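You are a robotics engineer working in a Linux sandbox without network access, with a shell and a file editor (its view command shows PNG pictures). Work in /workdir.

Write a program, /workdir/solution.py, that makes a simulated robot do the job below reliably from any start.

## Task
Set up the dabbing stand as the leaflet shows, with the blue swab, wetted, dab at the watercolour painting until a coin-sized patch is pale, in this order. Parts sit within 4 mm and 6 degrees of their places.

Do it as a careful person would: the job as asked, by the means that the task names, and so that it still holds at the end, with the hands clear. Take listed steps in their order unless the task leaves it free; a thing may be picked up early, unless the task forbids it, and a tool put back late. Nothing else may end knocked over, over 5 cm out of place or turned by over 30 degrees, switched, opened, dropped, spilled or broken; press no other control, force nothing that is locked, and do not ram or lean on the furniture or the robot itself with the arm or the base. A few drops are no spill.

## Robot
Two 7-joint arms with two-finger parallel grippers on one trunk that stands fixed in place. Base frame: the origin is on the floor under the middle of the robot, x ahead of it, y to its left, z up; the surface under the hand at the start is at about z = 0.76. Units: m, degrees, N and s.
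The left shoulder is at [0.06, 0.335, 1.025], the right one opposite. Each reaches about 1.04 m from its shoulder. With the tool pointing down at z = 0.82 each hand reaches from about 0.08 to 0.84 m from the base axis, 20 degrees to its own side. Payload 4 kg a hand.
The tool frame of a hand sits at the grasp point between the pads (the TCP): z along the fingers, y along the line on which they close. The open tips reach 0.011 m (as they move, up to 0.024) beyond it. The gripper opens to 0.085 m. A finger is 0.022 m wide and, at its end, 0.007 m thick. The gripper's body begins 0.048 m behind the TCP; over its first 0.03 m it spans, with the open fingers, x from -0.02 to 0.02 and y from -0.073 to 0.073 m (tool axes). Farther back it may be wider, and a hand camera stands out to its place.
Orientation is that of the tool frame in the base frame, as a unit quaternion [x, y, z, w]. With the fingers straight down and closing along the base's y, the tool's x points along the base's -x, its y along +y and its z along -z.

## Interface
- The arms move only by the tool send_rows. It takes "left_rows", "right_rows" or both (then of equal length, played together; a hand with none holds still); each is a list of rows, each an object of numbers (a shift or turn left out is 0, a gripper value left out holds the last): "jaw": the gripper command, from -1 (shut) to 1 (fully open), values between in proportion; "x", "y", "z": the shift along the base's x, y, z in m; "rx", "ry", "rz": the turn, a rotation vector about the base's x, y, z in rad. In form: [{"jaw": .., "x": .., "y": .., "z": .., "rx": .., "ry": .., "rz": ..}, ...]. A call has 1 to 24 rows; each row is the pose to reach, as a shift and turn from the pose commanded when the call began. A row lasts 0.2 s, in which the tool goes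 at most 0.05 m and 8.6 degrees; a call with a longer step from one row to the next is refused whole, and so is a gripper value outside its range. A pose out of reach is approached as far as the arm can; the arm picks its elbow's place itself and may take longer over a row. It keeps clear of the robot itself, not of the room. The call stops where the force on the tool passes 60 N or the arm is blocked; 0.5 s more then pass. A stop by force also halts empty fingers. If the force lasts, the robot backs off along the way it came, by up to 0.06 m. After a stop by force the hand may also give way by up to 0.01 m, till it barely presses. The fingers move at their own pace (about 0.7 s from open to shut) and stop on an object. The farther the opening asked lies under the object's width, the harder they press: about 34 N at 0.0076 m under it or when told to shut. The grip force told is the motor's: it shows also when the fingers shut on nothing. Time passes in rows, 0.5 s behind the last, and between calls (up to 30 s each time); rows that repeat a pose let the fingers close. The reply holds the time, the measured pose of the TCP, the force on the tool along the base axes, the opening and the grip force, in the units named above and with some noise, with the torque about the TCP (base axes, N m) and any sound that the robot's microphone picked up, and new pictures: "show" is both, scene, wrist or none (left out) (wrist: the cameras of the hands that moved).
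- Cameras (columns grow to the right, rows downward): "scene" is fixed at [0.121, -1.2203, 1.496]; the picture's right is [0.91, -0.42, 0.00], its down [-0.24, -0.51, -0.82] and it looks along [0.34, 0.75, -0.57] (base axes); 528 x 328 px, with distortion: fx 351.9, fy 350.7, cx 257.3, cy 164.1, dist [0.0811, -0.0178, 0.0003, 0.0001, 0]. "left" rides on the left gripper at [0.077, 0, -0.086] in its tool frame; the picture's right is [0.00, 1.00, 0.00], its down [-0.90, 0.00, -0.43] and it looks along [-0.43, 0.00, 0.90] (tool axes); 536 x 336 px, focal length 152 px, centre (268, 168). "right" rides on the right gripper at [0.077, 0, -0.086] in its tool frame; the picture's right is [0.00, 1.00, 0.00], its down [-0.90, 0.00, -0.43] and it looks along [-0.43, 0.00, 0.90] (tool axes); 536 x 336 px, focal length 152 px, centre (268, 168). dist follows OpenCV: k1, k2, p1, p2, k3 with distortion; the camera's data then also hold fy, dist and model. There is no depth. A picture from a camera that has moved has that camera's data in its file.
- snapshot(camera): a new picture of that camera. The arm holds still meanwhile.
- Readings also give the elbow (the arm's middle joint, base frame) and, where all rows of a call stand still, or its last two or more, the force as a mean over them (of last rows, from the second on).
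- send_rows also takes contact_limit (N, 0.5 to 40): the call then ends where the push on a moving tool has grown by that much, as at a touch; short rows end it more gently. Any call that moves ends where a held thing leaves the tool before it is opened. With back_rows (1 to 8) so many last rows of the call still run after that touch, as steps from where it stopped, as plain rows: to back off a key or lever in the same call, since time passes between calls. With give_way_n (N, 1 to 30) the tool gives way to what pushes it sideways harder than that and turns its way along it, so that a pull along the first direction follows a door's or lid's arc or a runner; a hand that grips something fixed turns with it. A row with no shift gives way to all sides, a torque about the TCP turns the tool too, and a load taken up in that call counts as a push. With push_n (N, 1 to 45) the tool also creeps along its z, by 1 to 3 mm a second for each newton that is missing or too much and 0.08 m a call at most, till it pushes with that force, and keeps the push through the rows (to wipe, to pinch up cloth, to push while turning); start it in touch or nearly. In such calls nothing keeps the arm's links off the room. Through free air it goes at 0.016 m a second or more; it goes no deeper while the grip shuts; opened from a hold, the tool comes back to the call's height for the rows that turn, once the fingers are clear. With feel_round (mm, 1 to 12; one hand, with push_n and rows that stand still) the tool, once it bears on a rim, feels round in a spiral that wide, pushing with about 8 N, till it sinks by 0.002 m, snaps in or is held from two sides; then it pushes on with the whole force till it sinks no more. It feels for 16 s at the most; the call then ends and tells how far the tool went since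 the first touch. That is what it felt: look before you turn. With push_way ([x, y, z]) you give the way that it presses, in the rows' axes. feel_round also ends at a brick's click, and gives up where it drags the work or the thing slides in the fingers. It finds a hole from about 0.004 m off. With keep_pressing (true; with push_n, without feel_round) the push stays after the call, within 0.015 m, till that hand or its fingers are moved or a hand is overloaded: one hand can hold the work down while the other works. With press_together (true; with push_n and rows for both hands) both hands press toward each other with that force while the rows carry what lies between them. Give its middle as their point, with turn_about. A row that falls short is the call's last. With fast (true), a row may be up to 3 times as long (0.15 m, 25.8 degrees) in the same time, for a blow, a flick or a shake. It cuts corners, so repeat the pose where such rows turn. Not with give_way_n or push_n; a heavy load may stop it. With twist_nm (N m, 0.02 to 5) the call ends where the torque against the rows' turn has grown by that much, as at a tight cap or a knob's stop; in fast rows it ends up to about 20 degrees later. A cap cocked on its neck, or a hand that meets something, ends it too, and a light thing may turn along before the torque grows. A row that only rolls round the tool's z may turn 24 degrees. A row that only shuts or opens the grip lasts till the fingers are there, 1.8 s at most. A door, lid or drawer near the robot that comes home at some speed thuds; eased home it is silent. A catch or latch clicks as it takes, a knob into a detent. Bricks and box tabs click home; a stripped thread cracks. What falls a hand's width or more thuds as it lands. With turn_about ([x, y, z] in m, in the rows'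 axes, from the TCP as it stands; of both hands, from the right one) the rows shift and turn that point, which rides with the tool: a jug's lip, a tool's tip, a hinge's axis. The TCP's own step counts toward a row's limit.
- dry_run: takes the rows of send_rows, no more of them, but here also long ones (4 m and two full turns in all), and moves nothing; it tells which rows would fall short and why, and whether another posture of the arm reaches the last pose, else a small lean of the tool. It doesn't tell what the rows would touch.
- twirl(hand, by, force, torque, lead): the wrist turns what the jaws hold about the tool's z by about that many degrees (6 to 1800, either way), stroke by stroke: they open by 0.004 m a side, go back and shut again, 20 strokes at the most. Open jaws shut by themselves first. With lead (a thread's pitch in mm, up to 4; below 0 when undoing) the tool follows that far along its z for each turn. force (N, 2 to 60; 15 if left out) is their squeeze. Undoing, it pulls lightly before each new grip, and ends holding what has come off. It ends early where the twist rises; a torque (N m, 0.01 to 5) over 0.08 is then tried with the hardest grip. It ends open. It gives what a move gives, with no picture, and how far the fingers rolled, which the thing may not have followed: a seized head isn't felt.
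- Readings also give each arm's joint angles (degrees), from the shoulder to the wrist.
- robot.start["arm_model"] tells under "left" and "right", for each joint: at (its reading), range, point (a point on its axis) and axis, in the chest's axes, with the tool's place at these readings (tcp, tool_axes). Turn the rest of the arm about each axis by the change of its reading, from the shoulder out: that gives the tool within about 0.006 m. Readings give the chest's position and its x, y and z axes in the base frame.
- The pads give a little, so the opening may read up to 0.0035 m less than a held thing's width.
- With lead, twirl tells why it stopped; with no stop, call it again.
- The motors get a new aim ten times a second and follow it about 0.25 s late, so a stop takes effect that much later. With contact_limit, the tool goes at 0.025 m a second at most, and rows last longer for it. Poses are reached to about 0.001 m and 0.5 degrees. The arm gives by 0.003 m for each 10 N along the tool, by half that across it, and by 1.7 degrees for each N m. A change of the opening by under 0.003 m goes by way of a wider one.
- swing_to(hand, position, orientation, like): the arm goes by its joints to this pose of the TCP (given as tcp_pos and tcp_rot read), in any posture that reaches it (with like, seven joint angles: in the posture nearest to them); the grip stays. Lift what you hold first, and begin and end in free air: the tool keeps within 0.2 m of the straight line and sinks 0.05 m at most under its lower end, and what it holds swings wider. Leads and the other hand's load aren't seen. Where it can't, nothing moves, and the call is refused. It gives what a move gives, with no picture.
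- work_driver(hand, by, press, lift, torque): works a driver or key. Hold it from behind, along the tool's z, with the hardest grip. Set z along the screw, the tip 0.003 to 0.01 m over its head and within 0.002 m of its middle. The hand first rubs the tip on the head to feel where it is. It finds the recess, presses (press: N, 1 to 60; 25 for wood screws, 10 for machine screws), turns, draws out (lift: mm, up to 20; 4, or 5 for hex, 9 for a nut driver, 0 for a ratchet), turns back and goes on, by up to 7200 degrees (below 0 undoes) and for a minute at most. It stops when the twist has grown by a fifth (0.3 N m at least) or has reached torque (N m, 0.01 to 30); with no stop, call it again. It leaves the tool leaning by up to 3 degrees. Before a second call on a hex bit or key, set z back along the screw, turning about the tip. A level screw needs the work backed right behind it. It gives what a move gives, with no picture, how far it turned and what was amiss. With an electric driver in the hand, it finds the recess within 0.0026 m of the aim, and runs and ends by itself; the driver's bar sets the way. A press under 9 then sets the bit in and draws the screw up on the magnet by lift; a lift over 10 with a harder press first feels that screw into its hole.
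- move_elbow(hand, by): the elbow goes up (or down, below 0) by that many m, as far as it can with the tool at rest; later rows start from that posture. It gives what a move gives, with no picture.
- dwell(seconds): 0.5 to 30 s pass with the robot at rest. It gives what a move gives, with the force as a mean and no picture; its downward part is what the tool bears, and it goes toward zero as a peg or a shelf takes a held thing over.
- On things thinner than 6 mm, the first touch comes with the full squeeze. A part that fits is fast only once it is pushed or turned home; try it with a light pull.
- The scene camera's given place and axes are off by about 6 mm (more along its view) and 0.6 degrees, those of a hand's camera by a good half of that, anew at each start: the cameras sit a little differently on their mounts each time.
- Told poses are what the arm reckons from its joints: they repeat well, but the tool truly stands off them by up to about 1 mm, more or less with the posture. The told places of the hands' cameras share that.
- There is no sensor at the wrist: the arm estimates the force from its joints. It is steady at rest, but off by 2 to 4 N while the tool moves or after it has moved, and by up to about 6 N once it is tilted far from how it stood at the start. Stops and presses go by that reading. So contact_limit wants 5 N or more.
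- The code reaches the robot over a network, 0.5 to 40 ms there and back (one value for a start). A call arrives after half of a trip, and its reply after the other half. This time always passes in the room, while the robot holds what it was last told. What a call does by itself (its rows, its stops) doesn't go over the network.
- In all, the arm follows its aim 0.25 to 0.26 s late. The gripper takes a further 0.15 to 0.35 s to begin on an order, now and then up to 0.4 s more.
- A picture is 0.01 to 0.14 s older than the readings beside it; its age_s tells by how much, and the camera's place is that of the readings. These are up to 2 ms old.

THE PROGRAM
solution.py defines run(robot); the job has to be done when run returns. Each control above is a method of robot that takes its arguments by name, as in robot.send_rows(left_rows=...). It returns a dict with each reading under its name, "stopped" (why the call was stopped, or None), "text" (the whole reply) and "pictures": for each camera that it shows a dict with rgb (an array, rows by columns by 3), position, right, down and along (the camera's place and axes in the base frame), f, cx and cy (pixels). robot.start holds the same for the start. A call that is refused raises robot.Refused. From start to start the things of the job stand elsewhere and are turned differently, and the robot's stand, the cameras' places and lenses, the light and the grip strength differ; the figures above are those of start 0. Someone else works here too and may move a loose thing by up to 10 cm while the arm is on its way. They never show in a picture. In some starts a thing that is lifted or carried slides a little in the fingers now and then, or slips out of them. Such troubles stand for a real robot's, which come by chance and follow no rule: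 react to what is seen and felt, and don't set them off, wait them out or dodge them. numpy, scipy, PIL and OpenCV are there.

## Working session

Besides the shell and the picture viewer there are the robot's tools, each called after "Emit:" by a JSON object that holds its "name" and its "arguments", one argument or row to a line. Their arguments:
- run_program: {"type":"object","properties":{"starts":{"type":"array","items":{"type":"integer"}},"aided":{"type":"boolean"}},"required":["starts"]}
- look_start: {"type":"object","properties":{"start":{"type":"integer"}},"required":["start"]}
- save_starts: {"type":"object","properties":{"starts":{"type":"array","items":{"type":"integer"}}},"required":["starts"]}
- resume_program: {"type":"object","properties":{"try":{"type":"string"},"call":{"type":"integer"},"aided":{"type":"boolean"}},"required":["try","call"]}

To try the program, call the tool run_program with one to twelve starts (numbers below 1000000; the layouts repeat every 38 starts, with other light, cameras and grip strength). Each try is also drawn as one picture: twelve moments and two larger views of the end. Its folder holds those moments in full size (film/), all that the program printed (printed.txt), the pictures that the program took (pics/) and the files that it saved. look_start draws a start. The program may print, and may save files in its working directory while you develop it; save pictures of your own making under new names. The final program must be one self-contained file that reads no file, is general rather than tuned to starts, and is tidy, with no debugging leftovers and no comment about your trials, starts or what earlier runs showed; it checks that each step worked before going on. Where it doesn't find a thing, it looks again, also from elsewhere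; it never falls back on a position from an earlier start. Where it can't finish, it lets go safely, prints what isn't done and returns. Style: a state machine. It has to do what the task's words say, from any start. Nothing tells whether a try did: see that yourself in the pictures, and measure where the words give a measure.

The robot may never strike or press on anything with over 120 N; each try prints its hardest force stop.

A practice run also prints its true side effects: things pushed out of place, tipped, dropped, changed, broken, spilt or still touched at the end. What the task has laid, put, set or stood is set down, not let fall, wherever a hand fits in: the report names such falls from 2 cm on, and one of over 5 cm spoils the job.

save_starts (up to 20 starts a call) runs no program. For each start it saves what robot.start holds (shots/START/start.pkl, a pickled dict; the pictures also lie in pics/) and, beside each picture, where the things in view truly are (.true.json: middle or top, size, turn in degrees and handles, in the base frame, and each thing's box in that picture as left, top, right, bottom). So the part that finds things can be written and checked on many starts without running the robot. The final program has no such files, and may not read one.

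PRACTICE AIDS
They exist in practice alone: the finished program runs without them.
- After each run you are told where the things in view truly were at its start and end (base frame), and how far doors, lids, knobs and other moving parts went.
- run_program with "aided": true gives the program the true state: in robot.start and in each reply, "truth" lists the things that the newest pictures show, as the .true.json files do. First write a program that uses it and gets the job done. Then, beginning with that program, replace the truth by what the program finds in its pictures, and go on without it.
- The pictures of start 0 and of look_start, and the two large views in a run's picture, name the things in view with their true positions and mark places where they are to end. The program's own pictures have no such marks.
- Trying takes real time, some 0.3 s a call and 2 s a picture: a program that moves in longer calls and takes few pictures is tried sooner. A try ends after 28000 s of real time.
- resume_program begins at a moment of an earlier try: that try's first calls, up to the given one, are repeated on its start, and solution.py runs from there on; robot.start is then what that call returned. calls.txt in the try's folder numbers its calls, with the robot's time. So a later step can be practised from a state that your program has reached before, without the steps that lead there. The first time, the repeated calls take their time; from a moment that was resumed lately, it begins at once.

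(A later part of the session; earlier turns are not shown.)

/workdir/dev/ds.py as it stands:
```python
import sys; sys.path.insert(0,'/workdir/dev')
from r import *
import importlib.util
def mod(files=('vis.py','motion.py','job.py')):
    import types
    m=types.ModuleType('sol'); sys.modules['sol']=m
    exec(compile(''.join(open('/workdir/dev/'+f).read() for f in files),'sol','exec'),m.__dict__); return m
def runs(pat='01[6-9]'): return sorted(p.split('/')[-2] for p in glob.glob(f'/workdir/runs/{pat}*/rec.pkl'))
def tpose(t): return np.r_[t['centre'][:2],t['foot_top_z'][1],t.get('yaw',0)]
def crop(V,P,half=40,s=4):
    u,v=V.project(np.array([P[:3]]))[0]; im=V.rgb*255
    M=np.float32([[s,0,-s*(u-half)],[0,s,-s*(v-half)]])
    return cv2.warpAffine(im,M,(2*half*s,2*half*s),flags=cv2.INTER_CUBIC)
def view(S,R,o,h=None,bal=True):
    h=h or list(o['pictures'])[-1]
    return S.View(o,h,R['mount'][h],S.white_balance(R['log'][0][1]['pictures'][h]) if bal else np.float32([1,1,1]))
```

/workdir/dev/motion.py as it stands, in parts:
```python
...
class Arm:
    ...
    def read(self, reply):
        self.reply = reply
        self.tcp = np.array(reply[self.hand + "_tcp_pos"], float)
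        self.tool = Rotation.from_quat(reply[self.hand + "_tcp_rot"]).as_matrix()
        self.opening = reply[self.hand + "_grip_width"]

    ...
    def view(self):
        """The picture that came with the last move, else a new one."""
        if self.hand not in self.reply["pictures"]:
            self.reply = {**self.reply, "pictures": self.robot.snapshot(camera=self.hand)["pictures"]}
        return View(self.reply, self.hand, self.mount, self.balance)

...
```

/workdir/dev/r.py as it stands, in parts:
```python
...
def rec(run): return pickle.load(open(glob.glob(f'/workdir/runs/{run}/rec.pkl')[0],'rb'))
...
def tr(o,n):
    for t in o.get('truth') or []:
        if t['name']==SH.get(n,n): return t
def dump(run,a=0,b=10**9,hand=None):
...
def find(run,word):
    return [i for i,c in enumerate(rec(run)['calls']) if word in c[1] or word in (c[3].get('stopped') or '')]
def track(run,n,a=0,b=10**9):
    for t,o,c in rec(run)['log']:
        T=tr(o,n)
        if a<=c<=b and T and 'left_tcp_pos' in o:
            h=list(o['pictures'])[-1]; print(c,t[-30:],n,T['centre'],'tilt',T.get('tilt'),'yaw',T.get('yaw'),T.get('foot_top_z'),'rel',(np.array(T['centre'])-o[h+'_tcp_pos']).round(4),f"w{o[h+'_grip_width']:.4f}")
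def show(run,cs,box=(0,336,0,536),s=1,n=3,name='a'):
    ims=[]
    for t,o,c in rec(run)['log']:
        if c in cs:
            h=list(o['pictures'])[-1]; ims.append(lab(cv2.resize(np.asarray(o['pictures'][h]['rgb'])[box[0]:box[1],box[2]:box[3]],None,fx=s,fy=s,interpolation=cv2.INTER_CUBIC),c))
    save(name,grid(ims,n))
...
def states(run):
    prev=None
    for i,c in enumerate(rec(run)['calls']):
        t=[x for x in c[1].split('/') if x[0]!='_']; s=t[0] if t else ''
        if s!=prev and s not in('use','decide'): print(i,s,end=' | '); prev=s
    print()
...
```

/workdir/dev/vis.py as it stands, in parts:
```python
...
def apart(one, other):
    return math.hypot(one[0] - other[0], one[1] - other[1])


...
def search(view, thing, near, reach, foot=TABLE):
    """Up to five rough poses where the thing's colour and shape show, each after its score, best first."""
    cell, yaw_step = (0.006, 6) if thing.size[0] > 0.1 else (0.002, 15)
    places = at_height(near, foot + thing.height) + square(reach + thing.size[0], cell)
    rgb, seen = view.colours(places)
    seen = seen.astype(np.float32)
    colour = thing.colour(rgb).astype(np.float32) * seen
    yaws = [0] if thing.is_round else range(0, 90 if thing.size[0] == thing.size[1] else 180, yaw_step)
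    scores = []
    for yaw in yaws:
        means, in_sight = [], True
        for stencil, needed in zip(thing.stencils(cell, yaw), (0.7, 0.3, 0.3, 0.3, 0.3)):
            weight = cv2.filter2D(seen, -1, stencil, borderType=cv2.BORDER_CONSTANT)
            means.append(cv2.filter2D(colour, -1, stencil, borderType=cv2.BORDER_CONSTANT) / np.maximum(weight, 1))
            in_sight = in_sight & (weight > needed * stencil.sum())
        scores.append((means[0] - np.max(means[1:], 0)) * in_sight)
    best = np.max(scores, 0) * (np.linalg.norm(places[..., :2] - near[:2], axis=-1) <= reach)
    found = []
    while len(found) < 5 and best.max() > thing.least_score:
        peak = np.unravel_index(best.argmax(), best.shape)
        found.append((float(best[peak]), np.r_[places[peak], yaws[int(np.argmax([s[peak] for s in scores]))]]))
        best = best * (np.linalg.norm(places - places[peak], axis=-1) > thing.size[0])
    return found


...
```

```bash
cd /workdir/dev; for r in 1066 1077; do echo == $r; python3 r.py 026_start$r 27 62 | grep -v "dry\|withdraw" | cut -c1-170; done
```

```text
== 1066
31 69s pick_part/use/go_home r [ 0.4003 -0.2202  1.1007] y-0 t0.1 w0.0853 F [-1. -4.  1.]   
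32 71s pick_part/look r [ 0.3565 -0.1765  0.9297] y-3 t0.2 w0.0853 F [-1. -3.  1.]   
      fit fit_rough black pot 1 [ 0.352  -0.0723  0.7996] 0.0 m1.00 v1.00 err [ 0.0039 -1.3439 -0.3923] 41.0
      fit fit_rough yellow cup 1 [ 0.3293 -0.2676  0.8036] 0.0 m1.00 v1.00 err [ 0.329  -0.5717 -0.4158] 37.0
      fit fit_rough pink block 1 [ 0.3179 -0.1747  0.7878] 31.7 m1.00 v1.00 err [-0.053  -0.6782 -0.1672] -0.3
34 74s pick_part/look r [ 0.3178 -0.1748  0.838 ] y-58 t0.1 w0.0803 F [-1. -1.  1.]   
      fit fit_part pink block 2 [ 0.3183 -0.1746  0.7878] 31.8 m1.00 v1.00 err [ 0.2896 -0.5732 -0.2055] -0.2
35 76s pick_part/close_on/go r [ 0.3181 -0.1741  0.8122] y-58 t0.0 w0.0803 F [-0. -1.  1.]   
36 78s pick_part/close_on/go r [ 0.3182 -0.175   0.7908] y-58 t0.0 w0.0803 F [-0. -2.  0.] {'contact_limit': 10}  
      fit close_on pink block 1 [ 0.3179 -0.1748  0.7874] 32.1 m0.98 v1.00 err [-0.089  -0.7987 -0.6102] 0.1
37 80s pick_part/close_on/grip r [ 0.3182 -0.1751  0.7916] y-58 t0.0 w0.0601 F [-0. -2.  1.] {'contact_limit': 40}  
38 82s seat_part/go r [ 0.318  -0.1754  0.8669] y-58 t0.0 w0.0601 F [-1. -1. -1.]   
39 84s seat_part/look r [ 0.5064 -0.145   0.8669] y-2 t0.1 w0.0601 F [-1. -2.  1.]   
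      fit fit_stand stand 1 [ 0.4787 -0.1452  0.784 ] 268.3 m1.00 v0.83 err [-0.2986 -1.2091  0.    ] 0.3
      fit fit_stand stand 1 [ 0.4787 -0.1452  0.784 ] 268.3 m1.00 v0.83 err [-0.2995 -1.2147  0.    ] 0.3
40 86s seat_part/lower_into/go r [ 0.5064 -0.1457  0.8528] y-2 t0.1 w0.0601 F [-2. -1.  2.]   
41 88s seat_part/lower_into/go r [ 0.5062 -0.1458  0.8227] y-2 t0.2 w0.0601 F [-1. -1.  2.] {'contact_limit': 8}  
42 91s seat_part/lower_into/go r [ 0.5055 -0.1462  0.8035] y-2 t0.1 w0.0601 F [-2. -3.  1.] {'contact_limit': 7} 11 (right hand): the force on the tool changed by as much
43 92s seat_part/grip r [ 0.5055 -0.1462  0.8035] y-2 t0.2 w0.0720 F [-1. -3.  0.] {'contact_limit': 40}  
44 94s seat_part/look r [ 0.5058 -0.1462  0.8554] y-2 t0.1 w0.0720 F [-0. -3. -0.]   
      fit fit_part pink block 1 [ 0.5083 -0.1468  0.7939] 267.8 m1.00 v1.00 err [ 3.268  -0.7895 -6.0876] -0.2
      fit fit_stand stand 1 [ 0.4784 -0.1452  0.784 ] 268.0 m1.00 v0.76 err [-0.5823 -1.1612  0.    ] -0.0
      fit fit_stand stand 1 [ 0.4784 -0.1452  0.784 ] 268.0 m1.00 v0.76 err [-0.5798 -1.1563  0.    ] -0.0
      fit fit_part pink block 1 [ 0.5084 -0.1468  0.7936] 267.8 m1.00 v1.00 err [ 3.4456 -0.8122 -6.4324] -0.2
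48 99s pick_part/use/go_home r [ 0.4001 -0.2199  1.1   ] y-0 t0.3 w0.0720 F [-2. -1. -0.]   
49 102s pick_part/look r [ 0.5449 -0.1541  0.9298] y-12 t0.1 w0.0720 F [-3. -2.  1.]   
      fit fit_rough pink block 1 [ 0.5053 -0.1472  0.7977] 88.0 m1.00 v1.00 err [ 0.3467 -1.1822 -2.3062] 0.0
51 104s pick_part/look r [ 0.5052 -0.147   0.8477] y-2 t0.2 w0.0801 F [-1. -1.  1.]   
      fit fit_part pink block 2 [ 0.505  -0.1471  0.8003] 87.9 m1.00 v1.00 err [-0.0296 -1.1146  0.299 ] -0.1
55 109s pick_part/use/go_home r [ 0.4003 -0.2197  1.0996] y-0 t0.3 w0.0801 F [-0. -2.  1.]   
56 111s pick_part/look r [ 0.3918 -0.0675  0.9301] y7 t0.1 w0.0801 F [-2. -2.  2.]   
      fit fit_rough black pot 1 [ 0.3521 -0.0716  0.7997] 0.0 m0.95 v1.00 err [ 0.0968 -0.5646 -0.3195] 41.0
58 113s pick_part/look r [ 0.3518 -0.0712  0.85  ] y-15 t0.2 w0.0541 F [-0. -2.  1.]   
      fit fit_part black pot 2 [ 0.3521 -0.0719  0.7996] 0.0 m0.95 v1.00 err [ 0.1027 -0.8785 -0.3596] 41.0
59 114s pick_part/close_on/go r [ 0.3516 -0.0716  0.8283] y-15 t0.1 w0.0541 F [-1. -0. -0.]   
60 116s pick_part/close_on/go r [ 0.3523 -0.0725  0.7991] y-15 t0.2 w0.0541 F [-1. -1.  1.] {'contact_limit': 10}  
      fit close_on black pot 1 [ 0.3525 -0.0718  0.7996] 0.0 m0.97 v1.00 err [ 0.4985 -0.8429 -0.4061] 41.0
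61 118s pick_part/close_on/grip r [ 0.3523 -0.0726  0.7993] y-15 t0.2 w0.0333 F [-1. -2.  1.] {'contact_limit': 40}  
62 120s seat_part/go r [ 0.3525 -0.0726  0.8742] y-15 t0.2 w0.0333 F [-0. -1.  2.]   
== 1077
31 69s pick_part/use/go_home r [ 0.3999 -0.2197  1.0996] y0 t0.1 w0.0853 F [-1. -1. -1.]   
32 71s pick_part/look r [ 0.41   -0.2103  0.9298] y-12 t0.3 w0.0853 F [-1. -1.  1.]   
      fit fit_rough yellow cup 1 [ 0.3595 -0.088   0.8044] 0.0 m1.00 v1.00 err [ 0.4651 -0.9674  0.3923] 21.0
      fit fit_rough pink block 1 [ 0.3742 -0.2005  0.7884] 65.1 m1.00 v1.00 err [ 1.2072 -0.5008  0.435 ] 0.1
34 73s pick_part/look r [ 0.3739 -0.2008  0.8384] y-25 t0.3 w0.0800 F [ 0. -1.  1.]   
      fit fit_part pink block 2 [ 0.3742 -0.2005  0.7886] 65.1 m0.00 v1.00 err [ 60.176  -29.4877   0.6332] 0.1
35 75s pick_part/look r [ 0.4137 -0.2087  0.9304] y-12 t0.5 w0.0800 F [-1. -1. -1.]   
      fit fit_rough yellow cup 1 [ 0.3593 -0.0882  0.8044] 0.0 m1.00 v1.00 err [ 0.2722 -1.2447  0.369 ] 21.0
      fit fit_rough pink block 1 [ 0.3131 -0.17    0.788 ] 64.7 m0.70 v1.00 err [1.0935 0.0146 0.0019] -0.3
37 77s pick_part/look r [ 0.3127 -0.1704  0.8381] y-25 t0.3 w0.0805 F [ 1. -2.  0.]   
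      fit fit_part pink block 2 [ 0.3129 -0.1706  0.7867] 65.1 m0.70 v1.00 err [ 0.8814 -0.6333 -1.3423] 0.1
      fit fit_part pink block 2 [ 0.3131 -0.1721  0.7851] 65.1 m0.62 v1.00 err [ 1.1468 -2.1019 -2.9131] 0.1
      fit fit_part pink block 2 [ 0.3131 -0.1719  0.7848] 64.7 m0.64 v1.00 err [ 1.1192 -1.9312 -3.2113] -0.3
      fit fit_part pink block 2 [ 0.3133 -0.1715  0.785 ] 64.4 m0.66 v1.00 err [ 1.2786 -1.5117 -2.9744] -0.6
      fit fit_part pink block 2 [ 0.3134 -0.1707  0.7835] 65.2 m0.66 v1.00 err [ 1.3778 -0.7333 -4.5441] 0.2
      fit fit_part pink block 2 [ 0.3137 -0.1704  0.7849] 66.1 m0.66 v1.00 err [ 1.7258 -0.4496 -3.1008] 1.1
      fit fit_part pink block 2 [ 0.314  -0.1701  0.7845] 65.4 m0.64 v1.00 err [ 1.9954 -0.1277 -3.457 ] 0.4
      fit fit_part pink block 2 [ 0.3142 -0.1701  0.7847] 65.0 m0.61 v1.00 err [ 2.1892 -0.1196 -3.259 ] 0.0
      fit fit_part pink block 2 [ 0.3142 -0.1703  0.7852] 64.4 m0.69 v1.00 err [ 2.245  -0.3092 -2.8175] -0.6
      fit fit_part pink block 2 [ 0.3126 -0.1699  0.7878] 66.4 m0.55 v1.00 err [ 0.5541  0.0902 -0.1723] 1.4
      fit fit_part pink block 2 [ 0.3145 -0.1713  0.786 ] 65.1 m0.66 v1.00 err [ 2.5178 -1.2786 -2.0362] 0.1
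      fit fit_part pink block 2 [ 0.3137 -0.1715  0.7874] 67.1 m0.62 v1.00 err [ 1.7495 -1.4514 -0.6283] 2.1
      fit fit_part pink block 2 [ 0.3133 -0.1719  0.7856] 65.9 m0.67 v1.00 err [ 1.2992 -1.9419 -2.3761] 0.9
38 79s pick_part/close_on/go r [ 0.3132 -0.1705  0.8114] y-25 t0.3 w0.0800 F [-1. -2.  0.]   
39 81s pick_part/close_on/go r [ 0.3126 -0.1709  0.79  ] y-25 t0.3 w0.0800 F [-1. -1.  1.] {'contact_limit': 10}  
      fit close_on pink block 1 [ 0.3127 -0.1702  0.7888] 65.1 m1.00 v1.00 err [ 0.7211 -0.2229  0.7524] 0.1
40 82s pick_part/close_on/grip r [ 0.3125 -0.1706  0.7899] y-25 t0.2 w0.0600 F [-1. -1. -0.] {'contact_limit': 40}  
41 84s seat_part/go r [ 0.3131 -0.1704  0.8668] y-25 t0.2 w0.0600 F [-1. -0.  1.]   
42 87s seat_part/look r [ 0.5137 -0.1017  0.8662] y0 t0.3 w0.0600 F [-1. -2. -0.]   
      fit fit_stand stand 1 [ 0.4874 -0.1021  0.784 ] 270.3 m1.00 v0.82 err [ 0.4184 -0.1472  0.    ] 0.3
      fit fit_stand stand 1 [ 0.4874 -0.1022  0.784 ] 270.3 m1.00 v0.82 err [ 0.4173 -0.1564  0.    ] 0.3
43 88s seat_part/lower_into/go r [ 0.5143 -0.1019  0.8516] y0 t0.2 w0.0600 F [-1. -2.  1.]   
44 90s seat_part/lower_into/go r [ 0.5145 -0.1018  0.8219] y0 t0.2 w0.0600 F [-1. -1.  1.] {'contact_limit': 8}  
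45 93s seat_part/lower_into/go r [ 0.5137 -0.1026  0.8033] y0 t0.1 w0.0600 F [-0. -1.  2.] {'contact_limit': 7} 11 (right hand): the force on the tool changed by as much 
46 95s seat_part/grip r [ 0.5137 -0.1026  0.8033] y0 t0.1 w0.0720 F [-0. -1.  1.] {'contact_limit': 40}  
47 96s seat_part/look r [ 0.5138 -0.1016  0.8547] y0 t0.1 w0.0720 F [-1. -1.  0.]   
      fit fit_part pink block 1 [ 0.5173 -0.1032  0.7945] 270.3 m0.98 v1.00 err [ 4.298  -1.1656 -5.4937] 0.3
      fit fit_stand stand 1 [ 0.4875 -0.102   0.784 ] 270.4 m1.00 v0.76 err [ 0.516  -0.0045  0.    ] 0.4
      fit fit_stand stand 1 [ 0.4875 -0.102   0.784 ] 270.4 m1.00 v0.76 err [ 0.516  -0.0071  0.    ] 0.4
      fit fit_part pink block 1 [ 0.5173 -0.1032  0.7944] 270.3 m1.00 v1.00 err [ 4.3309 -1.1586 -5.5588] 0.3
51 102s pick_part/use/go_home r [ 0.4003 -0.2197  1.0996] y-0 t0.1 w0.0720 F [-0. -2.  1.]   
52 104s pick_part/look r [ 0.5541 -0.107   0.9298] y-8 t0.0 w0.0720 F [-1. -1.  0.]   
      fit fit_rough pink block 1 [ 0.5148 -0.1031  0.7958] 90.4 m1.00 v1.00 err [ 1.81   -1.0814 -4.181 ] 0.4
54 106s pick_part/look r [ 0.5148 -0.1028  0.8459] y0 t0.3 w0.0800 F [-0. -2.  1.]   
      fit fit_part pink block 2 [ 0.5142 -0.103   0.8002] 90.1 m0.98 v1.00 err [ 1.2056 -1.0389  0.1537] 0.1
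58 112s pick_part/use/go_home r [ 0.4001 -0.2195  1.1001] y-0 t0.2 w0.0800 F [ 0. -2. -1.]   
59 114s pick_part/look r [0.4054 0.0688 0.9302] y17 t0.0 w0.0800 F [-2. -1.  0.]   
      fit fit_rough black pot 1 [0.3743 0.058  0.7997] 0.0 m1.00 v1.00 err [ 1.299  -0.024  -0.3195] -45.0
61 116s pick_part/look r [0.3742 0.0577 0.8497] y0 t0.3 w0.0540 F [-1. -2.  1.]   
      fit fit_part black pot 2 [0.374  0.0575 0.8008] 0.0 m1.00 v1.00 err [ 1.0012 -0.5171  0.8471] -45.0
62 118s pick_part/close_on/go r [0.3742 0.0576 0.829 ] y0 t0.3 w0.0540 F [-1. -2.  0.]   
```

```bash
cd /workdir/dev; python3 - <<'E'
from r import *
for run in ('026_start1074','026_start1075'):
    states(run)
c=find('026_start1074','return_swab'); dump('026_start1074',c[0],c[-1]); track('026_start1074','swab',c[0],c[-1]+5); track('026_start1074','holder',0,999)
E
```

```text
0  | 1 get_ready | 11 calibrate | 27 pick_part | 41 seat_part | 51 pick_part | 58 seat_part | 68 pick_part | 75 seat_part | 82 pick_part | 93 seat_part | 105 check_stand | 107 look_for | 109 choose_patch | 113 look_for | 117 swab_in_holder | 118 take_swab | 128 wet_swab | 131 dab | 149 wet_swab | 155 dab | 172 wet_swab | 178 dab | 198 wet_swab | 204 dab | 221 wet_swab | 227 dab | 246 wet_swab | 252 dab | 272 wet_swab | 278 dab | 297 return_swab | 308 check_stand | 311 recover_swab | 314 check_patch | 320 finish | 
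0  | 1 get_ready | 11 calibrate | 30 pick_part | 37 seat_part | 47 pick_part | 57 seat_part | 67 pick_part | 74 seat_part | 84 pick_part | 91 seat_part | 101 check_stand | 103 look_for | 105 choose_patch | 109 look_for | 113 swab_in_holder | 114 take_swab | 120 swab_in_holder | 121 take_swab | 127 swab_in_holder | 128 take_swab | 138 wet_swab | 141 dab | 160 wet_swab | 166 dab | 185 wet_swab | 191 dab | 208 wet_swab | 214 dab | 231 wet_swab | 237 dab | 254 wet_swab | 260 dab | 277 wet_swab | 283 dab | 300 return_swab | 310 check_stand | 312 check_patch | 316 finish | 
297 dry _run_code/return_swab/carry_swab/can_pass every row is in reach
298 595s return_swab/carry_swab/look l [0.6868 0.3502 0.8975] y12 t35.2 w0.0024 F [ 2. -3. -0.]   
      fit fit_rough swab holder 1 [0.6979 0.3527 0.784 ] 11.0 m1.00 v1.00 err [0.8888 0.692  0.    ] -90.0
      fit fit_rough swab holder 1 [0.6979 0.3527 0.784 ] 11.1 m1.00 v1.00 err [0.894 0.709 0.   ] -89.9
      fit fit_rough swab holder 1 [0.6979 0.3527 0.784 ] 101.1 m1.00 v1.00 err [0.903  0.7049 0.    ] 0.1
      fit fit_rough swab holder 1 [0.6979 0.3527 0.784 ] 11.1 m1.00 v1.00 err [0.9031 0.6942 0.    ] -89.9
      fit fit_rough swab holder 1 [0.6979 0.3531 0.784 ] 11.6 m1.00 v1.00 err [0.9203 1.0856 0.    ] -89.4
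      fit fit_rough swab holder 1 [0.6979 0.3527 0.784 ] 101.0 m1.00 v1.00 err [0.8931 0.694  0.    ] 0.0
      fit fit_rough swab holder 1 [0.6863 0.2601 0.784 ] 39.0 m0.35 v1.00 err [-10.7346 -91.8769   0.    ] -62.0
      fit fit_rough swab holder 1 [0.6875 0.2551 0.784 ] 87.1 m0.35 v1.00 err [ -9.4616 -96.8965   0.    ] -13.9
      fit fit_rough swab holder 1 [0.6847 0.2595 0.784 ] 104.5 m0.22 v1.00 err [-12.3248 -92.5217   0.    ] 3.5
299 597s return_swab/go l [0.6878 0.3506 0.8496] y12 t35.3 w0.0024 F [ 1. -2. -1.]   
300 598s return_swab/go l [0.6873 0.3507 0.8411] y12 t35.1 w0.0024 F [ 2. -1. -1.] {'contact_limit': 7}  
301 601s return_swab/go l [0.6869 0.3504 0.8352] y12 t35.1 w0.0024 F [ 1. -2. -0.] {'contact_limit': 6} 9 (left hand): the force on the tool changed by as much as was asked; the commanded pose now lies on the row's line, as far along as th 
302 613s return_swab l [0.6833 0.3593 0.818 ] y11 t35.1 w0.0024 F [-1. -3.  5.] {'push_n': 6, 'feel_round': 4, 'push_way': [0, 0, -1]}  
303 614s return_swab/grip l [0.6854 0.3628 0.814 ] y11 t35.1 w0.0401 F [ 2. -1. -2.] {'contact_limit': 40}  
304 616s return_swab/look l [0.6512 0.3556 0.8635] y11 t34.9 w0.0401 F [ 1. -1. -2.]   
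298 de/return_swab/carry_swab/look swab [0.698, 0.353, 0.883] tilt 1 yaw -108.0 [0.846, 0.92] rel [ 0.0112  0.0028 -0.0145] w0.0024
304 ain/_run_code/return_swab/look swab [0.694, 0.361, 0.803] tilt 0 yaw -108.0 [0.766, 0.84] rel [ 0.0428  0.0054 -0.0605] w0.0401
0 _run_module_as_main/_run_code holder [0.697, 0.352, 0.772] tilt 0 yaw -79.0 [0.76, 0.784] rel [ 0.2043  0.1224 -0.2369] w0.0852
5 _main/_run_code/get_ready/look holder [0.697, 0.352, 0.772] tilt 0 yaw -79.0 [0.76, 0.784] rel [ 0.2969  0.1321 -0.2875] w0.0852
87 _main/_run_code/pick_part/look holder [0.697, 0.352, 0.772] tilt 0 yaw -79.0 [0.76, 0.784] rel [ 0.2468  0.1855 -0.1578] w0.0852
89 _main/_run_code/pick_part/look holder [0.697, 0.352, 0.772] tilt 0 yaw -79.0 [0.76, 0.784] rel [ 0.2853  0.1905 -0.0822] w0.0725
91 run_code/pick_part/close_on/go holder [0.697, 0.352, 0.772] tilt 0 yaw -79.0 [0.76, 0.784] rel [ 0.2864  0.1904 -0.031 ] w0.0725
92 n_code/pick_part/close_on/grip holder [0.697, 0.352, 0.772] tilt 0 yaw -79.0 [0.76, 0.784] rel [ 0.2866  0.1905 -0.0309] w0.0516
118 b/swab_in_holder/look_for/look holder [0.697, 0.352, 0.772] tilt 0 yaw -79.0 [0.76, 0.784] rel [ 0.1368  0.152  -0.3082] w0.0648
121 /take_swab/swab_in_holder/look holder [0.697, 0.352, 0.772] tilt 0 yaw -79.0 [0.76, 0.784] rel [ 0.0087  0.0401 -0.1274] w0.0600
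122 /take_swab/swab_in_holder/look holder [0.697, 0.352, 0.772] tilt 0 yaw -79.0 [0.76, 0.784] rel [ 0.0406  0.0073 -0.0948] w0.0401
298 de/return_swab/carry_swab/look holder [0.697, 0.352, 0.772] tilt 0 yaw -79.0 [0.76, 0.784] rel [ 0.0102  0.0018 -0.1255] w0.0024
304 ain/_run_code/return_swab/look holder [0.694, 0.36, 0.772] tilt 0 yaw -78.0 [0.76, 0.784] rel [ 0.0428  0.0044 -0.0915] w0.0401
312 cover_swab/swab_in_holder/look holder [0.694, 0.36, 0.772] tilt 0 yaw -78.0 [0.76, 0.784] rel [ 0.003   0.0473 -0.1278] w0.0600
313 cover_swab/swab_in_holder/look holder [0.694, 0.36, 0.772] tilt 0 yaw -78.0 [0.76, 0.784] rel [ 0.0398  0.0076 -0.0944] w0.0401
```

```bash
cd /workdir/dev; python3 r.py 026_start1075 109 135 | grep -v "dry\|withdraw" | cut -c1-170; python3 - <<'E'
from ds import *
R=rec('026_start1075')
cs=[c for t,o,c in R['log'] if 109<=c<=135]; print(cs)
show('026_start1075',cs[:6])
n=0;k=0
for run in runs('02[456]'):
    R=rec(run); r=[c for c in R['calls'] if 'return_swab' in c[1]]
    if r:
        n+=1; f=[c for c in r if 'feel_round' in c[2]]
        if f: print(run,len(f))
print(n)
E
```

```text
113 243s swab_in_holder/look_for/use/go_home l [0.4001 0.2201 1.0999] y0 t0.1 w0.0648 F [-0.  1. -1.]   
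114 245s ke_swab/swab_in_holder/look_for/look l [0.56   0.2    1.0802] y0 t14.9 w0.0648 F [-1.  1. -1.]   
      fit fit_rough swab holder 1 [0.744  0.1436 0.7841] -1.8 m0.42 v1.00 err [  64.0496 -317.3884    0.0878] 88.2
      fit fit_rough swab holder 1 [0.7452 0.1383 0.7841] 25.6 m0.50 v1.00 err [  65.2153 -322.67      0.0955] -64.4
      fit fit_rough swab holder 1 [0.7422 0.1408 0.7841] 79.1 m0.45 v1.00 err [  62.2206 -320.2357    0.089 ] -10.9
      fit fit_rough swab holder 1 [0.692  0.1397 0.7839] 2.3 m0.50 v1.00 err [  12.0182 -321.2744   -0.1282] -87.7
      fit fit_rough swab holder 1 [0.6919 0.1399 0.7839] 2.6 m0.47 v1.00 err [  11.8587 -321.127    -0.1248] -87.4
      fit fit_rough swab holder 1 [0.6951 0.1337 0.7841] 64.8 m0.50 v1.00 err [  15.1176 -327.2557    0.0855] -25.2
      fit fit_rough swab holder 1 [0.7473 0.0804 0.7842] 5.2 m0.32 v1.00 err [  67.2833 -380.6184    0.2019] -84.8
      fit fit_rough swab holder 1 [0.7475 0.0875 0.7842] 12.2 m0.33 v1.00 err [  67.525  -373.4596    0.1546] -77.8
      fit fit_rough swab holder 1 [0.7474 0.0809 0.784 ] 71.1 m0.32 v1.00 err [  67.3797 -380.1071   -0.0486] -18.9
      fit fit_rough swab holder 1 [0.5872 0.0759 0.7841] -3.2 m0.40 v1.00 err [ -92.7956 -385.0785    0.101 ] 86.8
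      fit fit_rough swab holder 1 [0.5875 0.0835 0.7842] 30.5 m0.35 v1.00 err [ -92.5392 -377.5461    0.1779] -59.5
      fit fit_rough swab holder 1 [0.5832 0.0834 0.7838] 58.3 m0.23 v1.00 err [ -96.8435 -377.5645   -0.1956] -31.7
      fit fit_rough swab holder 1 [0.7938 0.1402 0.7839] 0.2 m0.45 v1.00 err [ 113.7945 -320.7665   -0.1299] -89.8
      fit fit_rough swab holder 1 [0.7971 0.1514 0.7838] 25.5 m0.50 v1.00 err [ 117.1245 -309.5863   -0.2113] -64.5
      fit fit_rough swab holder 1 [0.7951 0.1422 0.784 ] 73.5 m0.53 v1.00 err [ 115.1222 -318.8407    0.0303] -16.5
116 248s take_swab/swab_in_holder/use/go_home l [0.3999 0.2201 1.1001] y0 t0.2 w0.0648 F [ 2.  0. -0.]   
117 251s take_swab/swab_in_holder/look l [0.7143 0.1155 0.9001] y65 t7.9 w0.0598 F [-1.  1. -0.]   
      fit fit_rough swab holder 1 [0.7502 0.1491 0.784 ] 2.2 m0.45 v1.00 
      fit fit_rough swab holder 1 [0.7501 0.1455 0.784 ] 46.9 m0.43 v1.00 
      fit fit_rough swab holder 1 [0.75   0.1457 0.784 ] 47.9 m0.43 v1.00 
      fit fit_rough swab holder 1 [0.7477 0.1309 0.784 ] 2.2 m0.52 v1.00 
      fit fit_rough swab holder 1 [0.7542 0.135  0.784 ] 1.7 m0.25 v1.00 
      fit fit_rough swab holder 1 [0.7534 0.1388 0.784 ] 82.3 m0.20 v1.00 
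      fit fit_rough swab holder 1 [0.7954 0.2045 0.784 ] -6.1 m0.55 v0.78 
      fit fit_rough swab holder 1 [0.7917 0.1992 0.784 ] 38.9 m0.49 v0.82 
      fit fit_rough swab holder 1 [0.7978 0.199  0.784 ] 55.4 m0.49 v0.68 
      fit fit_rough swab holder 1 [0.8037 0.1322 0.784 ] 0.7 m0.67 v0.80 
      fit fit_rough swab holder 1 [0.806  0.1453 0.784 ] 39.1 m0.45 v0.70 
      fit fit_rough swab holder 1 [0.8036 0.1351 0.784 ] 90.4 m0.58 v0.80 
      fit fit_rough swab holder 1 [0.701  0.1376 0.784 ] 3.7 m0.15 v1.00 
      fit fit_rough swab holder 1 [0.7011 0.1356 0.784 ] 45.7 m0.55 v1.00 
      fit fit_rough swab holder 1 [0.7052 0.1393 0.784 ] 80.0 m0.25 v1.00 
      fit fit_rough swab holder 1 [0.7588 0.0813 0.784 ] 1.6 m0.35 v1.00 
      fit fit_rough swab holder 1 [0.7593 0.075  0.784 ] 22.0 m0.35 v1.00 
      fit fit_rough swab holder 1 [0.7564 0.0722 0.784 ] 77.8 m0.28 v1.00 
120 257s swab_in_holder/look_for/use/go_home l [0.4004 0.2202 1.1005] y-0 t0.1 w0.0598 F [-0.  0. -1.]   
121 259s ke_swab/swab_in_holder/look_for/look l [0.5596 0.0198 1.0596] y0 t15.1 w0.0598 F [-0.  1.  1.]   
      fit fit_rough swab holder 1 [0.7428 0.1337 0.7841] -0.5 m0.60 v1.00 
      fit fit_rough swab holder 1 [0.7432 0.139  0.784 ] 2.1 m0.47 v1.00 
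      fit fit_rough swab holder 1 [0.7435 0.1366 0.784 ] 82.0 m0.53 v1.00 
      fit fit_rough swab holder 1 [0.6856 0.1311 0.784 ] 1.3 m0.68 v1.00 
      fit fit_rough swab holder 1 [0.691  0.1357 0.7838] -0.8 m0.37 v1.00 
      fit fit_rough swab holder 1 [0.6918 0.1373 0.7839] 95.6 m0.35 v1.00 
      fit fit_rough swab holder 1 [0.8013 0.1338 0.784 ] 0.5 m0.62 v0.88 
      fit fit_rough swab holder 1 [0.7962 0.1407 0.784 ] 19.0 m0.50 v0.87 
      fit fit_rough swab holder 1 [0.8007 0.1391 0.784 ] 83.2 m0.44 v0.87 
      fit fit_rough swab holder 1 [0.7527 0.0785 0.7839] -4.9 m0.57 v1.00 
      fit fit_rough swab holder 1 [0.7492 0.0819 0.7841] 25.1 m0.32 v1.00 
      fit fit_rough swab holder 1 [0.7525 0.0789 0.7839] 87.3 m0.53 v1.00 
      fit fit_rough swab holder 1 [0.5867 0.0721 0.784 ] -0.0 m0.38 v1.00 
      fit fit_rough swab holder 1 [0.5899 0.0714 0.784 ] 25.5 m0.42 v1.00 
      fit fit_rough swab holder 1 [0.5824 0.0707 0.7838] 60.1 m0.33 v1.00 
123 262s take_swab/swab_in_holder/use/go_home l [0.4001 0.2204 1.1002] y-0 t0.1 w0.0598 F [-0. -1.  0.]   
124 266s take_swab/swab_in_holder/look l [0.6731 0.0996 0.9002] y62 t8.0 w0.0598 F [-0.  1. -0.]   
      fit fit_rough swab holder 1 [0.689  0.1289 0.784 ] 0.1 m0.35 v1.00 
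      fit fit_rough swab holder 1 [0.6993 0.1394 0.784 ] 38.6 m0.33 v1.00 
      fit fit_rough swab holder 1 [0.692  0.1428 0.784 ] 54.0 m0.42 v1.00 
      fit fit_rough swab holder 1 [0.745  0.1301 0.784 ] 0.1 m0.42 v0.80 
      fit fit_rough swab holder 1 [0.7552 0.1447 0.784 ] 47.1 m0.59 v0.68 
      fit fit_rough swab holder 1 [0.7458 0.1321 0.784 ] 83.5 m0.27 v0.80 
      fit fit_rough swab holder 1 [0.7656 0.2063 0.784 ] 2.9 m0.26 v0.88 
      fit fit_rough swab holder 1 [0.7833 0.2074 0.784 ] 50.8 m0.53 v0.63 
      fit fit_rough swab holder 1 [0.7754 0.2139 0.784 ] 52.9 m0.42 v0.75 
      fit fit_rough swab holder 1 [0.7524 0.0739 0.784 ] 0.9 m0.42 v1.00 
      fit fit_rough swab holder 1 [0.7509 0.0754 0.784 ] 7.0 m0.30 v1.00 
      fit fit_rough swab holder 1 [0.7531 0.074  0.784 ] 81.3 m0.40 v1.00 
      fit fit_rough swab holder 1 [0.5989 0.0707 0.784 ] 3.9 m0.33 v1.00 
      fit fit_rough swab holder 1 [0.6019 0.0702 0.784 ] 34.8 m0.32 v1.00 
      fit fit_rough swab holder 1 [0.6001 0.0742 0.784 ] 43.0 m0.22 v1.00 
      fit fit_rough swab holder 1 [0.6987 0.1264 0.784 ] -25.0 m0.28 v1.00 
      fit fit_rough swab holder 1 [0.7018 0.1348 0.784 ] 33.0 m0.50 v1.00 
      fit fit_rough swab holder 1 [0.697  0.1326 0.784 ] 89.6 m0.23 v1.00 
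127 271s swab_in_holder/look_for/use/go_home l [0.3998 0.2199 1.1   ] y-0 t0.3 w0.0598 F [-0.  0.  0.]   
128 273s ke_swab/swab_in_holder/look_for/look l [0.4797 0.4199 1.0999] y30 t15.1 w0.0598 F [-0. -1. -2.]   
      fit fit_rough swab holder 1 [0.7428 0.1509 0.7838] -0.4 m0.53 v1.00 err [  62.7579 -310.0798   -0.1927] 89.6
      fit fit_rough swab holder 1 [0.7425 0.1479 0.7839] 8.8 m0.43 v1.00 err [  62.4556 -313.1475   -0.1107] -81.2
      fit fit_rough swab holder 1 [0.742  0.1515 0.7837] 88.0 m0.45 v1.00 err [  62.0246 -309.5336   -0.3268] -2.0
      fit fit_rough swab holder 1 [0.6856 0.1499 0.7837] -0.5 m0.52 v1.00 err [   5.6236 -311.131    -0.3113] 89.5
      fit fit_rough swab holder 1 [0.6913 0.1475 0.784 ] 4.9 m0.40 v1.00 err [  11.2782 -313.45      0.042 ] -85.1
      fit fit_rough swab holder 1 [0.6899 0.1495 0.7841] 79.0 m0.40 v1.00 err [   9.8834 -311.5235    0.1158] -11.0
      fit fit_rough swab holder 1 [0.6798 0.4616 0.784 ] -0.1 m0.98 v1.00 err [-0.1548  0.6324  0.0378] 89.9
      fit fit_rough swab holder 1 [0.6796 0.4616 0.7841] 0.1 m0.98 v1.00 err [-0.4031  0.579   0.117 ] -89.9
      fit fit_rough swab holder 1 [0.6799 0.4617 0.784 ] 89.9 m0.98 v1.00 err [-0.1435  0.6763  0.0288] -0.1
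      fit fit_rough swab holder 1 [0.8005 0.1515 0.7838] 2.7 m0.60 v1.00 err [ 120.5258 -309.4631   -0.1923] -87.3
      fit fit_rough swab holder 1 [0.8003 0.1515 0.7837] 3.2 m0.62 v1.00 err [ 120.3019 -309.5116   -0.3367] -86.8
      fit fit_rough swab holder 1 [0.8012 0.1508 0.7835] 92.2 m0.58 v1.00 err [ 121.1933 -310.2357   -0.4568] 2.2
      fit fit_rough swab holder 1 [0.5772 0.0863 0.7837] 16.9 m0.17 v1.00 err [-102.7715 -374.6859   -0.2697] -73.1
      fit fit_rough swab holder 1 [0.5768 0.0879 0.7838] 29.6 m0.25 v1.00 err [-103.2105 -373.0594   -0.207 ] -60.4
      fit fit_rough swab holder 1 [0.5772 0.0901 0.7836] 62.9 m0.20 v1.00 err [-102.7664 -370.8719   -0.3916] -27.1
130 276s take_swab/swab_in_holder/use/go_home l [0.4    0.2203 1.1001] y-0 t0.2 w0.0598 F [ 0.  0. -1.]   
131 280s take_swab/swab_in_holder/look l [0.6767 0.4183 0.8999] y91 t8.0 w0.0598 F [-0.  0. -0.]   
      fit fit_rough swab holder 1 [0.6801 0.4618 0.784 ] 0.0 m0.90 v1.00 err [0.1115 0.8342 0.    ] -90.0
      fit fit_rough swab holder 1 [0.6801 0.4618 0.784 ] 0.1 m0.90 v1.00 err [0.1166 0.8317 0.    ] -89.9
      fit fit_rough swab holder 1 [0.6801 0.4618 0.784 ] 90.0 m0.90 v1.00 err [0.1033 0.827  0.    ] 0.0
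      fit fit_rough swab holder 1 [0.7444 0.3551 0.784 ] -4.7 m0.23 v1.00 err [  64.3894 -105.887     0.    ] 85.3
      fit fit_rough swab holder 1 [0.7337 0.3583 0.784 ] 25.6 m0.37 v1.00 err [  53.659  -102.7081    0.    ] -64.4
      fit fit_rough swab holder 1 [0.7466 0.3576 0.784 ] 68.8 m0.32 v1.00 err [  66.611  -103.4367    0.    ] -21.2
      fit fit_rough swab holder 1 [0.6801 0.4618 0.784 ] 0.0 m0.90 v1.00 err [0.1137 0.8337 0.    ] -90.0
      fit fit_rough swab holder 1 [0.6801 0.4619 0.784 ] 0.4 m0.88 v1.00 err [0.0966 0.9248 0.    ] -89.6
      fit fit_rough swab holder 1 [0.6801 0.4618 0.784 ] 90.1 m0.90 v1.00 err [0.0936 0.835  0.    ] 0.1
132 284s take_swab/swab_in_holder/look l [0.6419 0.4465 0.8665] y22 t35.1 w0.0396 F [-1. -2. -0.]   
      fit swab_in_holder swab holder 2 [0.6802 0.4618 0.784 ] 0.1 m0.88 v1.00 err [0.1872 0.7845 0.    ] -89.9
133 287s take_swab/close_on_swab/go l [0.6688 0.4569 0.8482] y22 t36.1 w0.0194 F [-1.  0. -0.] {'contact_limit': 8}  
134 289s take_swab/close_on_swab/go l [0.669  0.4572 0.819 ] y22 t36.1 w0.0194 F [-1. -1.  0.] {'contact_limit': 6}  
135 291s take_swab/close_on_swab/grip l [0.6689 0.4572 0.8191] y22 t36.1 w0.0025 F [-1. -1.  0.] {'contact_limit': 40}  
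[114, 117, 121, 124, 128, 131, 132]
024_start1026 5
024_start1035 1
024_start1048 1
025_start1051 1
025_start1052 1
025_start1054 1
025_start1059 1
026_start1074 1
026_start1076 1
36
```

View /workdir/v/a.png

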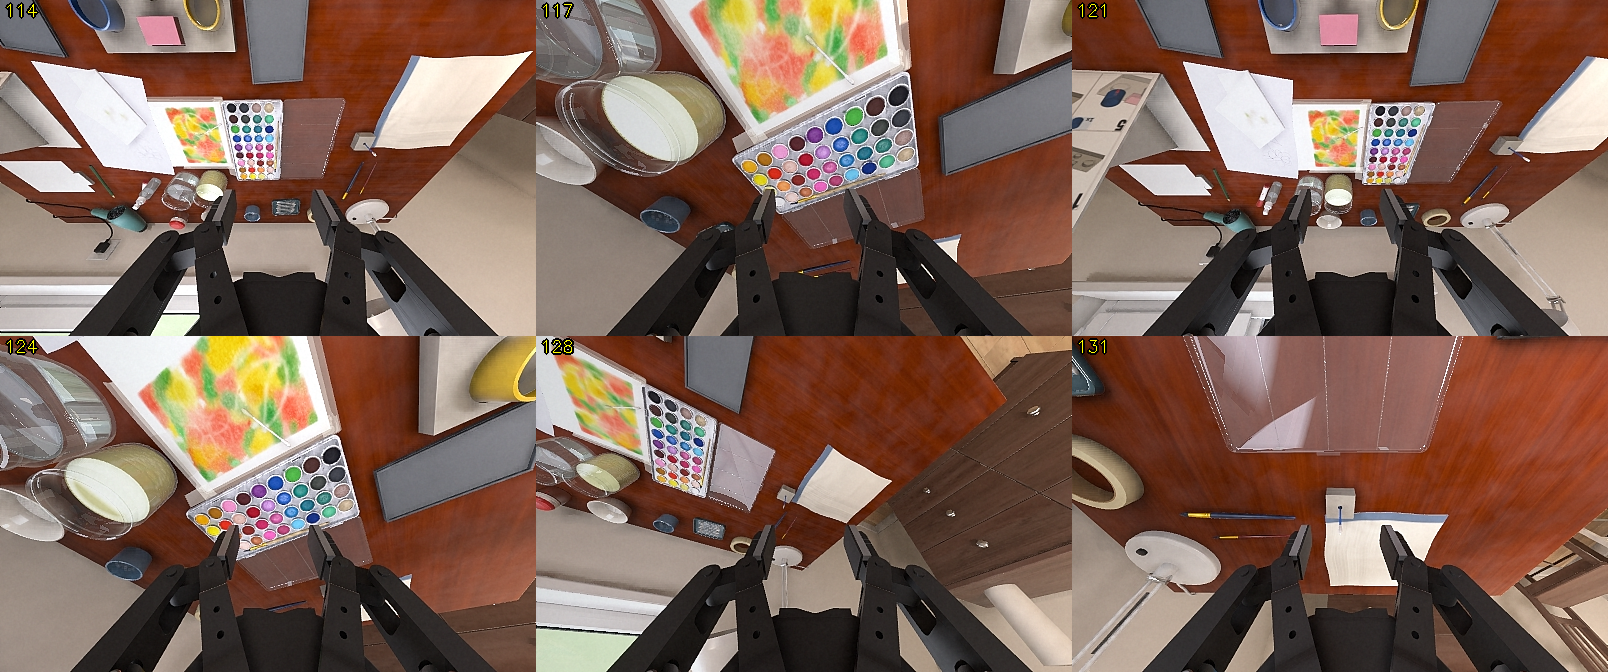

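```bash
cd /workdir/dev; cat > t53.py <<'E'
from ds import *
import types
src=''.join(open('/workdir/dev/'+f).read() for f in ('vis.py','motion.py','job.py')).replace('len(found) < 5','len(found) < 14')
S=types.ModuleType('sol'); sys.modules['sol']=S; exec(compile(src,'sol','exec'),S.__dict__)
for run in runs('02[456]'):
    R=rec(run); out=[]
    H=[tr(o,'holder') for t,o,c in R['log'] if tr(o,'holder')]
    if not H: continue
    for t,o,c in R['log']:
        if 'swab_in_holder/look_for' in t:
            V=view(S,R,o,'left'); f=S.search(V,S.HOLDER,V.place+[0.1,0,0],0.45)
            k=[(i,round(s,2)) for i,(s,p) in enumerate(f) if S.apart(p,H[0]['centre'])<0.012]
            out.append((k,len(f)))
    print(run,out,'moved',round(1000*S.apart(H[0]['centre'],H[-1]['centre'])))
E
timeout 570 python3 t53.py
```

```text
024_start1026 [([(0, 0.59)], 13)] moved 27
024_start1027 [([(0, 0.54)], 14)] moved 1
024_start1031 [([(0, 0.68)], 14)] moved 0
024_start1034 [([(0, 0.6)], 14)] moved 0
024_start1035 [([(0, 0.63)], 14)] moved 1
024_start1040 [([(0, 0.64)], 14)] moved 0
024_start1043 [([(0, 0.41)], 14)] moved 1
024_start1044 [([(0, 0.7)], 14)] moved 0
024_start1045 [([(0, 0.53)], 14)] moved 0
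024_start1046 [([(0, 0.56)], 14)] moved 0
024_start1048 [([(0, 0.69)], 12)] moved 1
024_start1049 [([(0, 0.5)], 14)] moved 0
025_start1050 [([(0, 0.67)], 14)] moved 0
025_start1051 [([(0, 0.62)], 14)] moved 0
025_start1052 [([(0, 0.55)], 14)] moved 1
025_start1053 [([(0, 0.65)], 14)] moved 0
025_start1054 [([(0, 0.6)], 14)] moved 1
025_start1055 [([(0, 0.62)], 14)] moved 1
025_start1056 [([(0, 0.55)], 14)] moved 0
025_start1057 [([(0, 0.63)], 14)] moved 0
025_start1058 [([(0, 0.63)], 14)] moved 0
025_start1059 [([(0, 0.57)], 14)] moved 4
025_start1060 [([(0, 0.52)], 14)] moved 1
025_start1061 [([(0, 0.5)], 14)] moved 1
026_start1062 [([(0, 0.46)], 14)] moved 0
026_start1063 [([(0, 0.56)], 14)] moved 1
026_start1066 [([(0, 0.56)], 14)] moved 1
026_start1067 [([(0, 0.64)], 14)] moved 0
026_start1068 [([(0, 0.59)], 14)] moved 1
026_start1070 [([(0, 0.76)], 14)] moved 0
026_start1071 [([(0, 0.59)], 14)] moved 0
026_start1074 [([(0, 0.57)], 10)] moved 9
026_start1075 [([(8, 0.35)], 14), ([], 14), ([(2, 0.46)], 14)] moved 0
026_start1076 [([(0, 0.5)], 14)] moved 8
026_start1077 [([(0, 0.48)], 14)] moved 0
026_start1079 [([(1, 0.46)], 14)] moved 0
```

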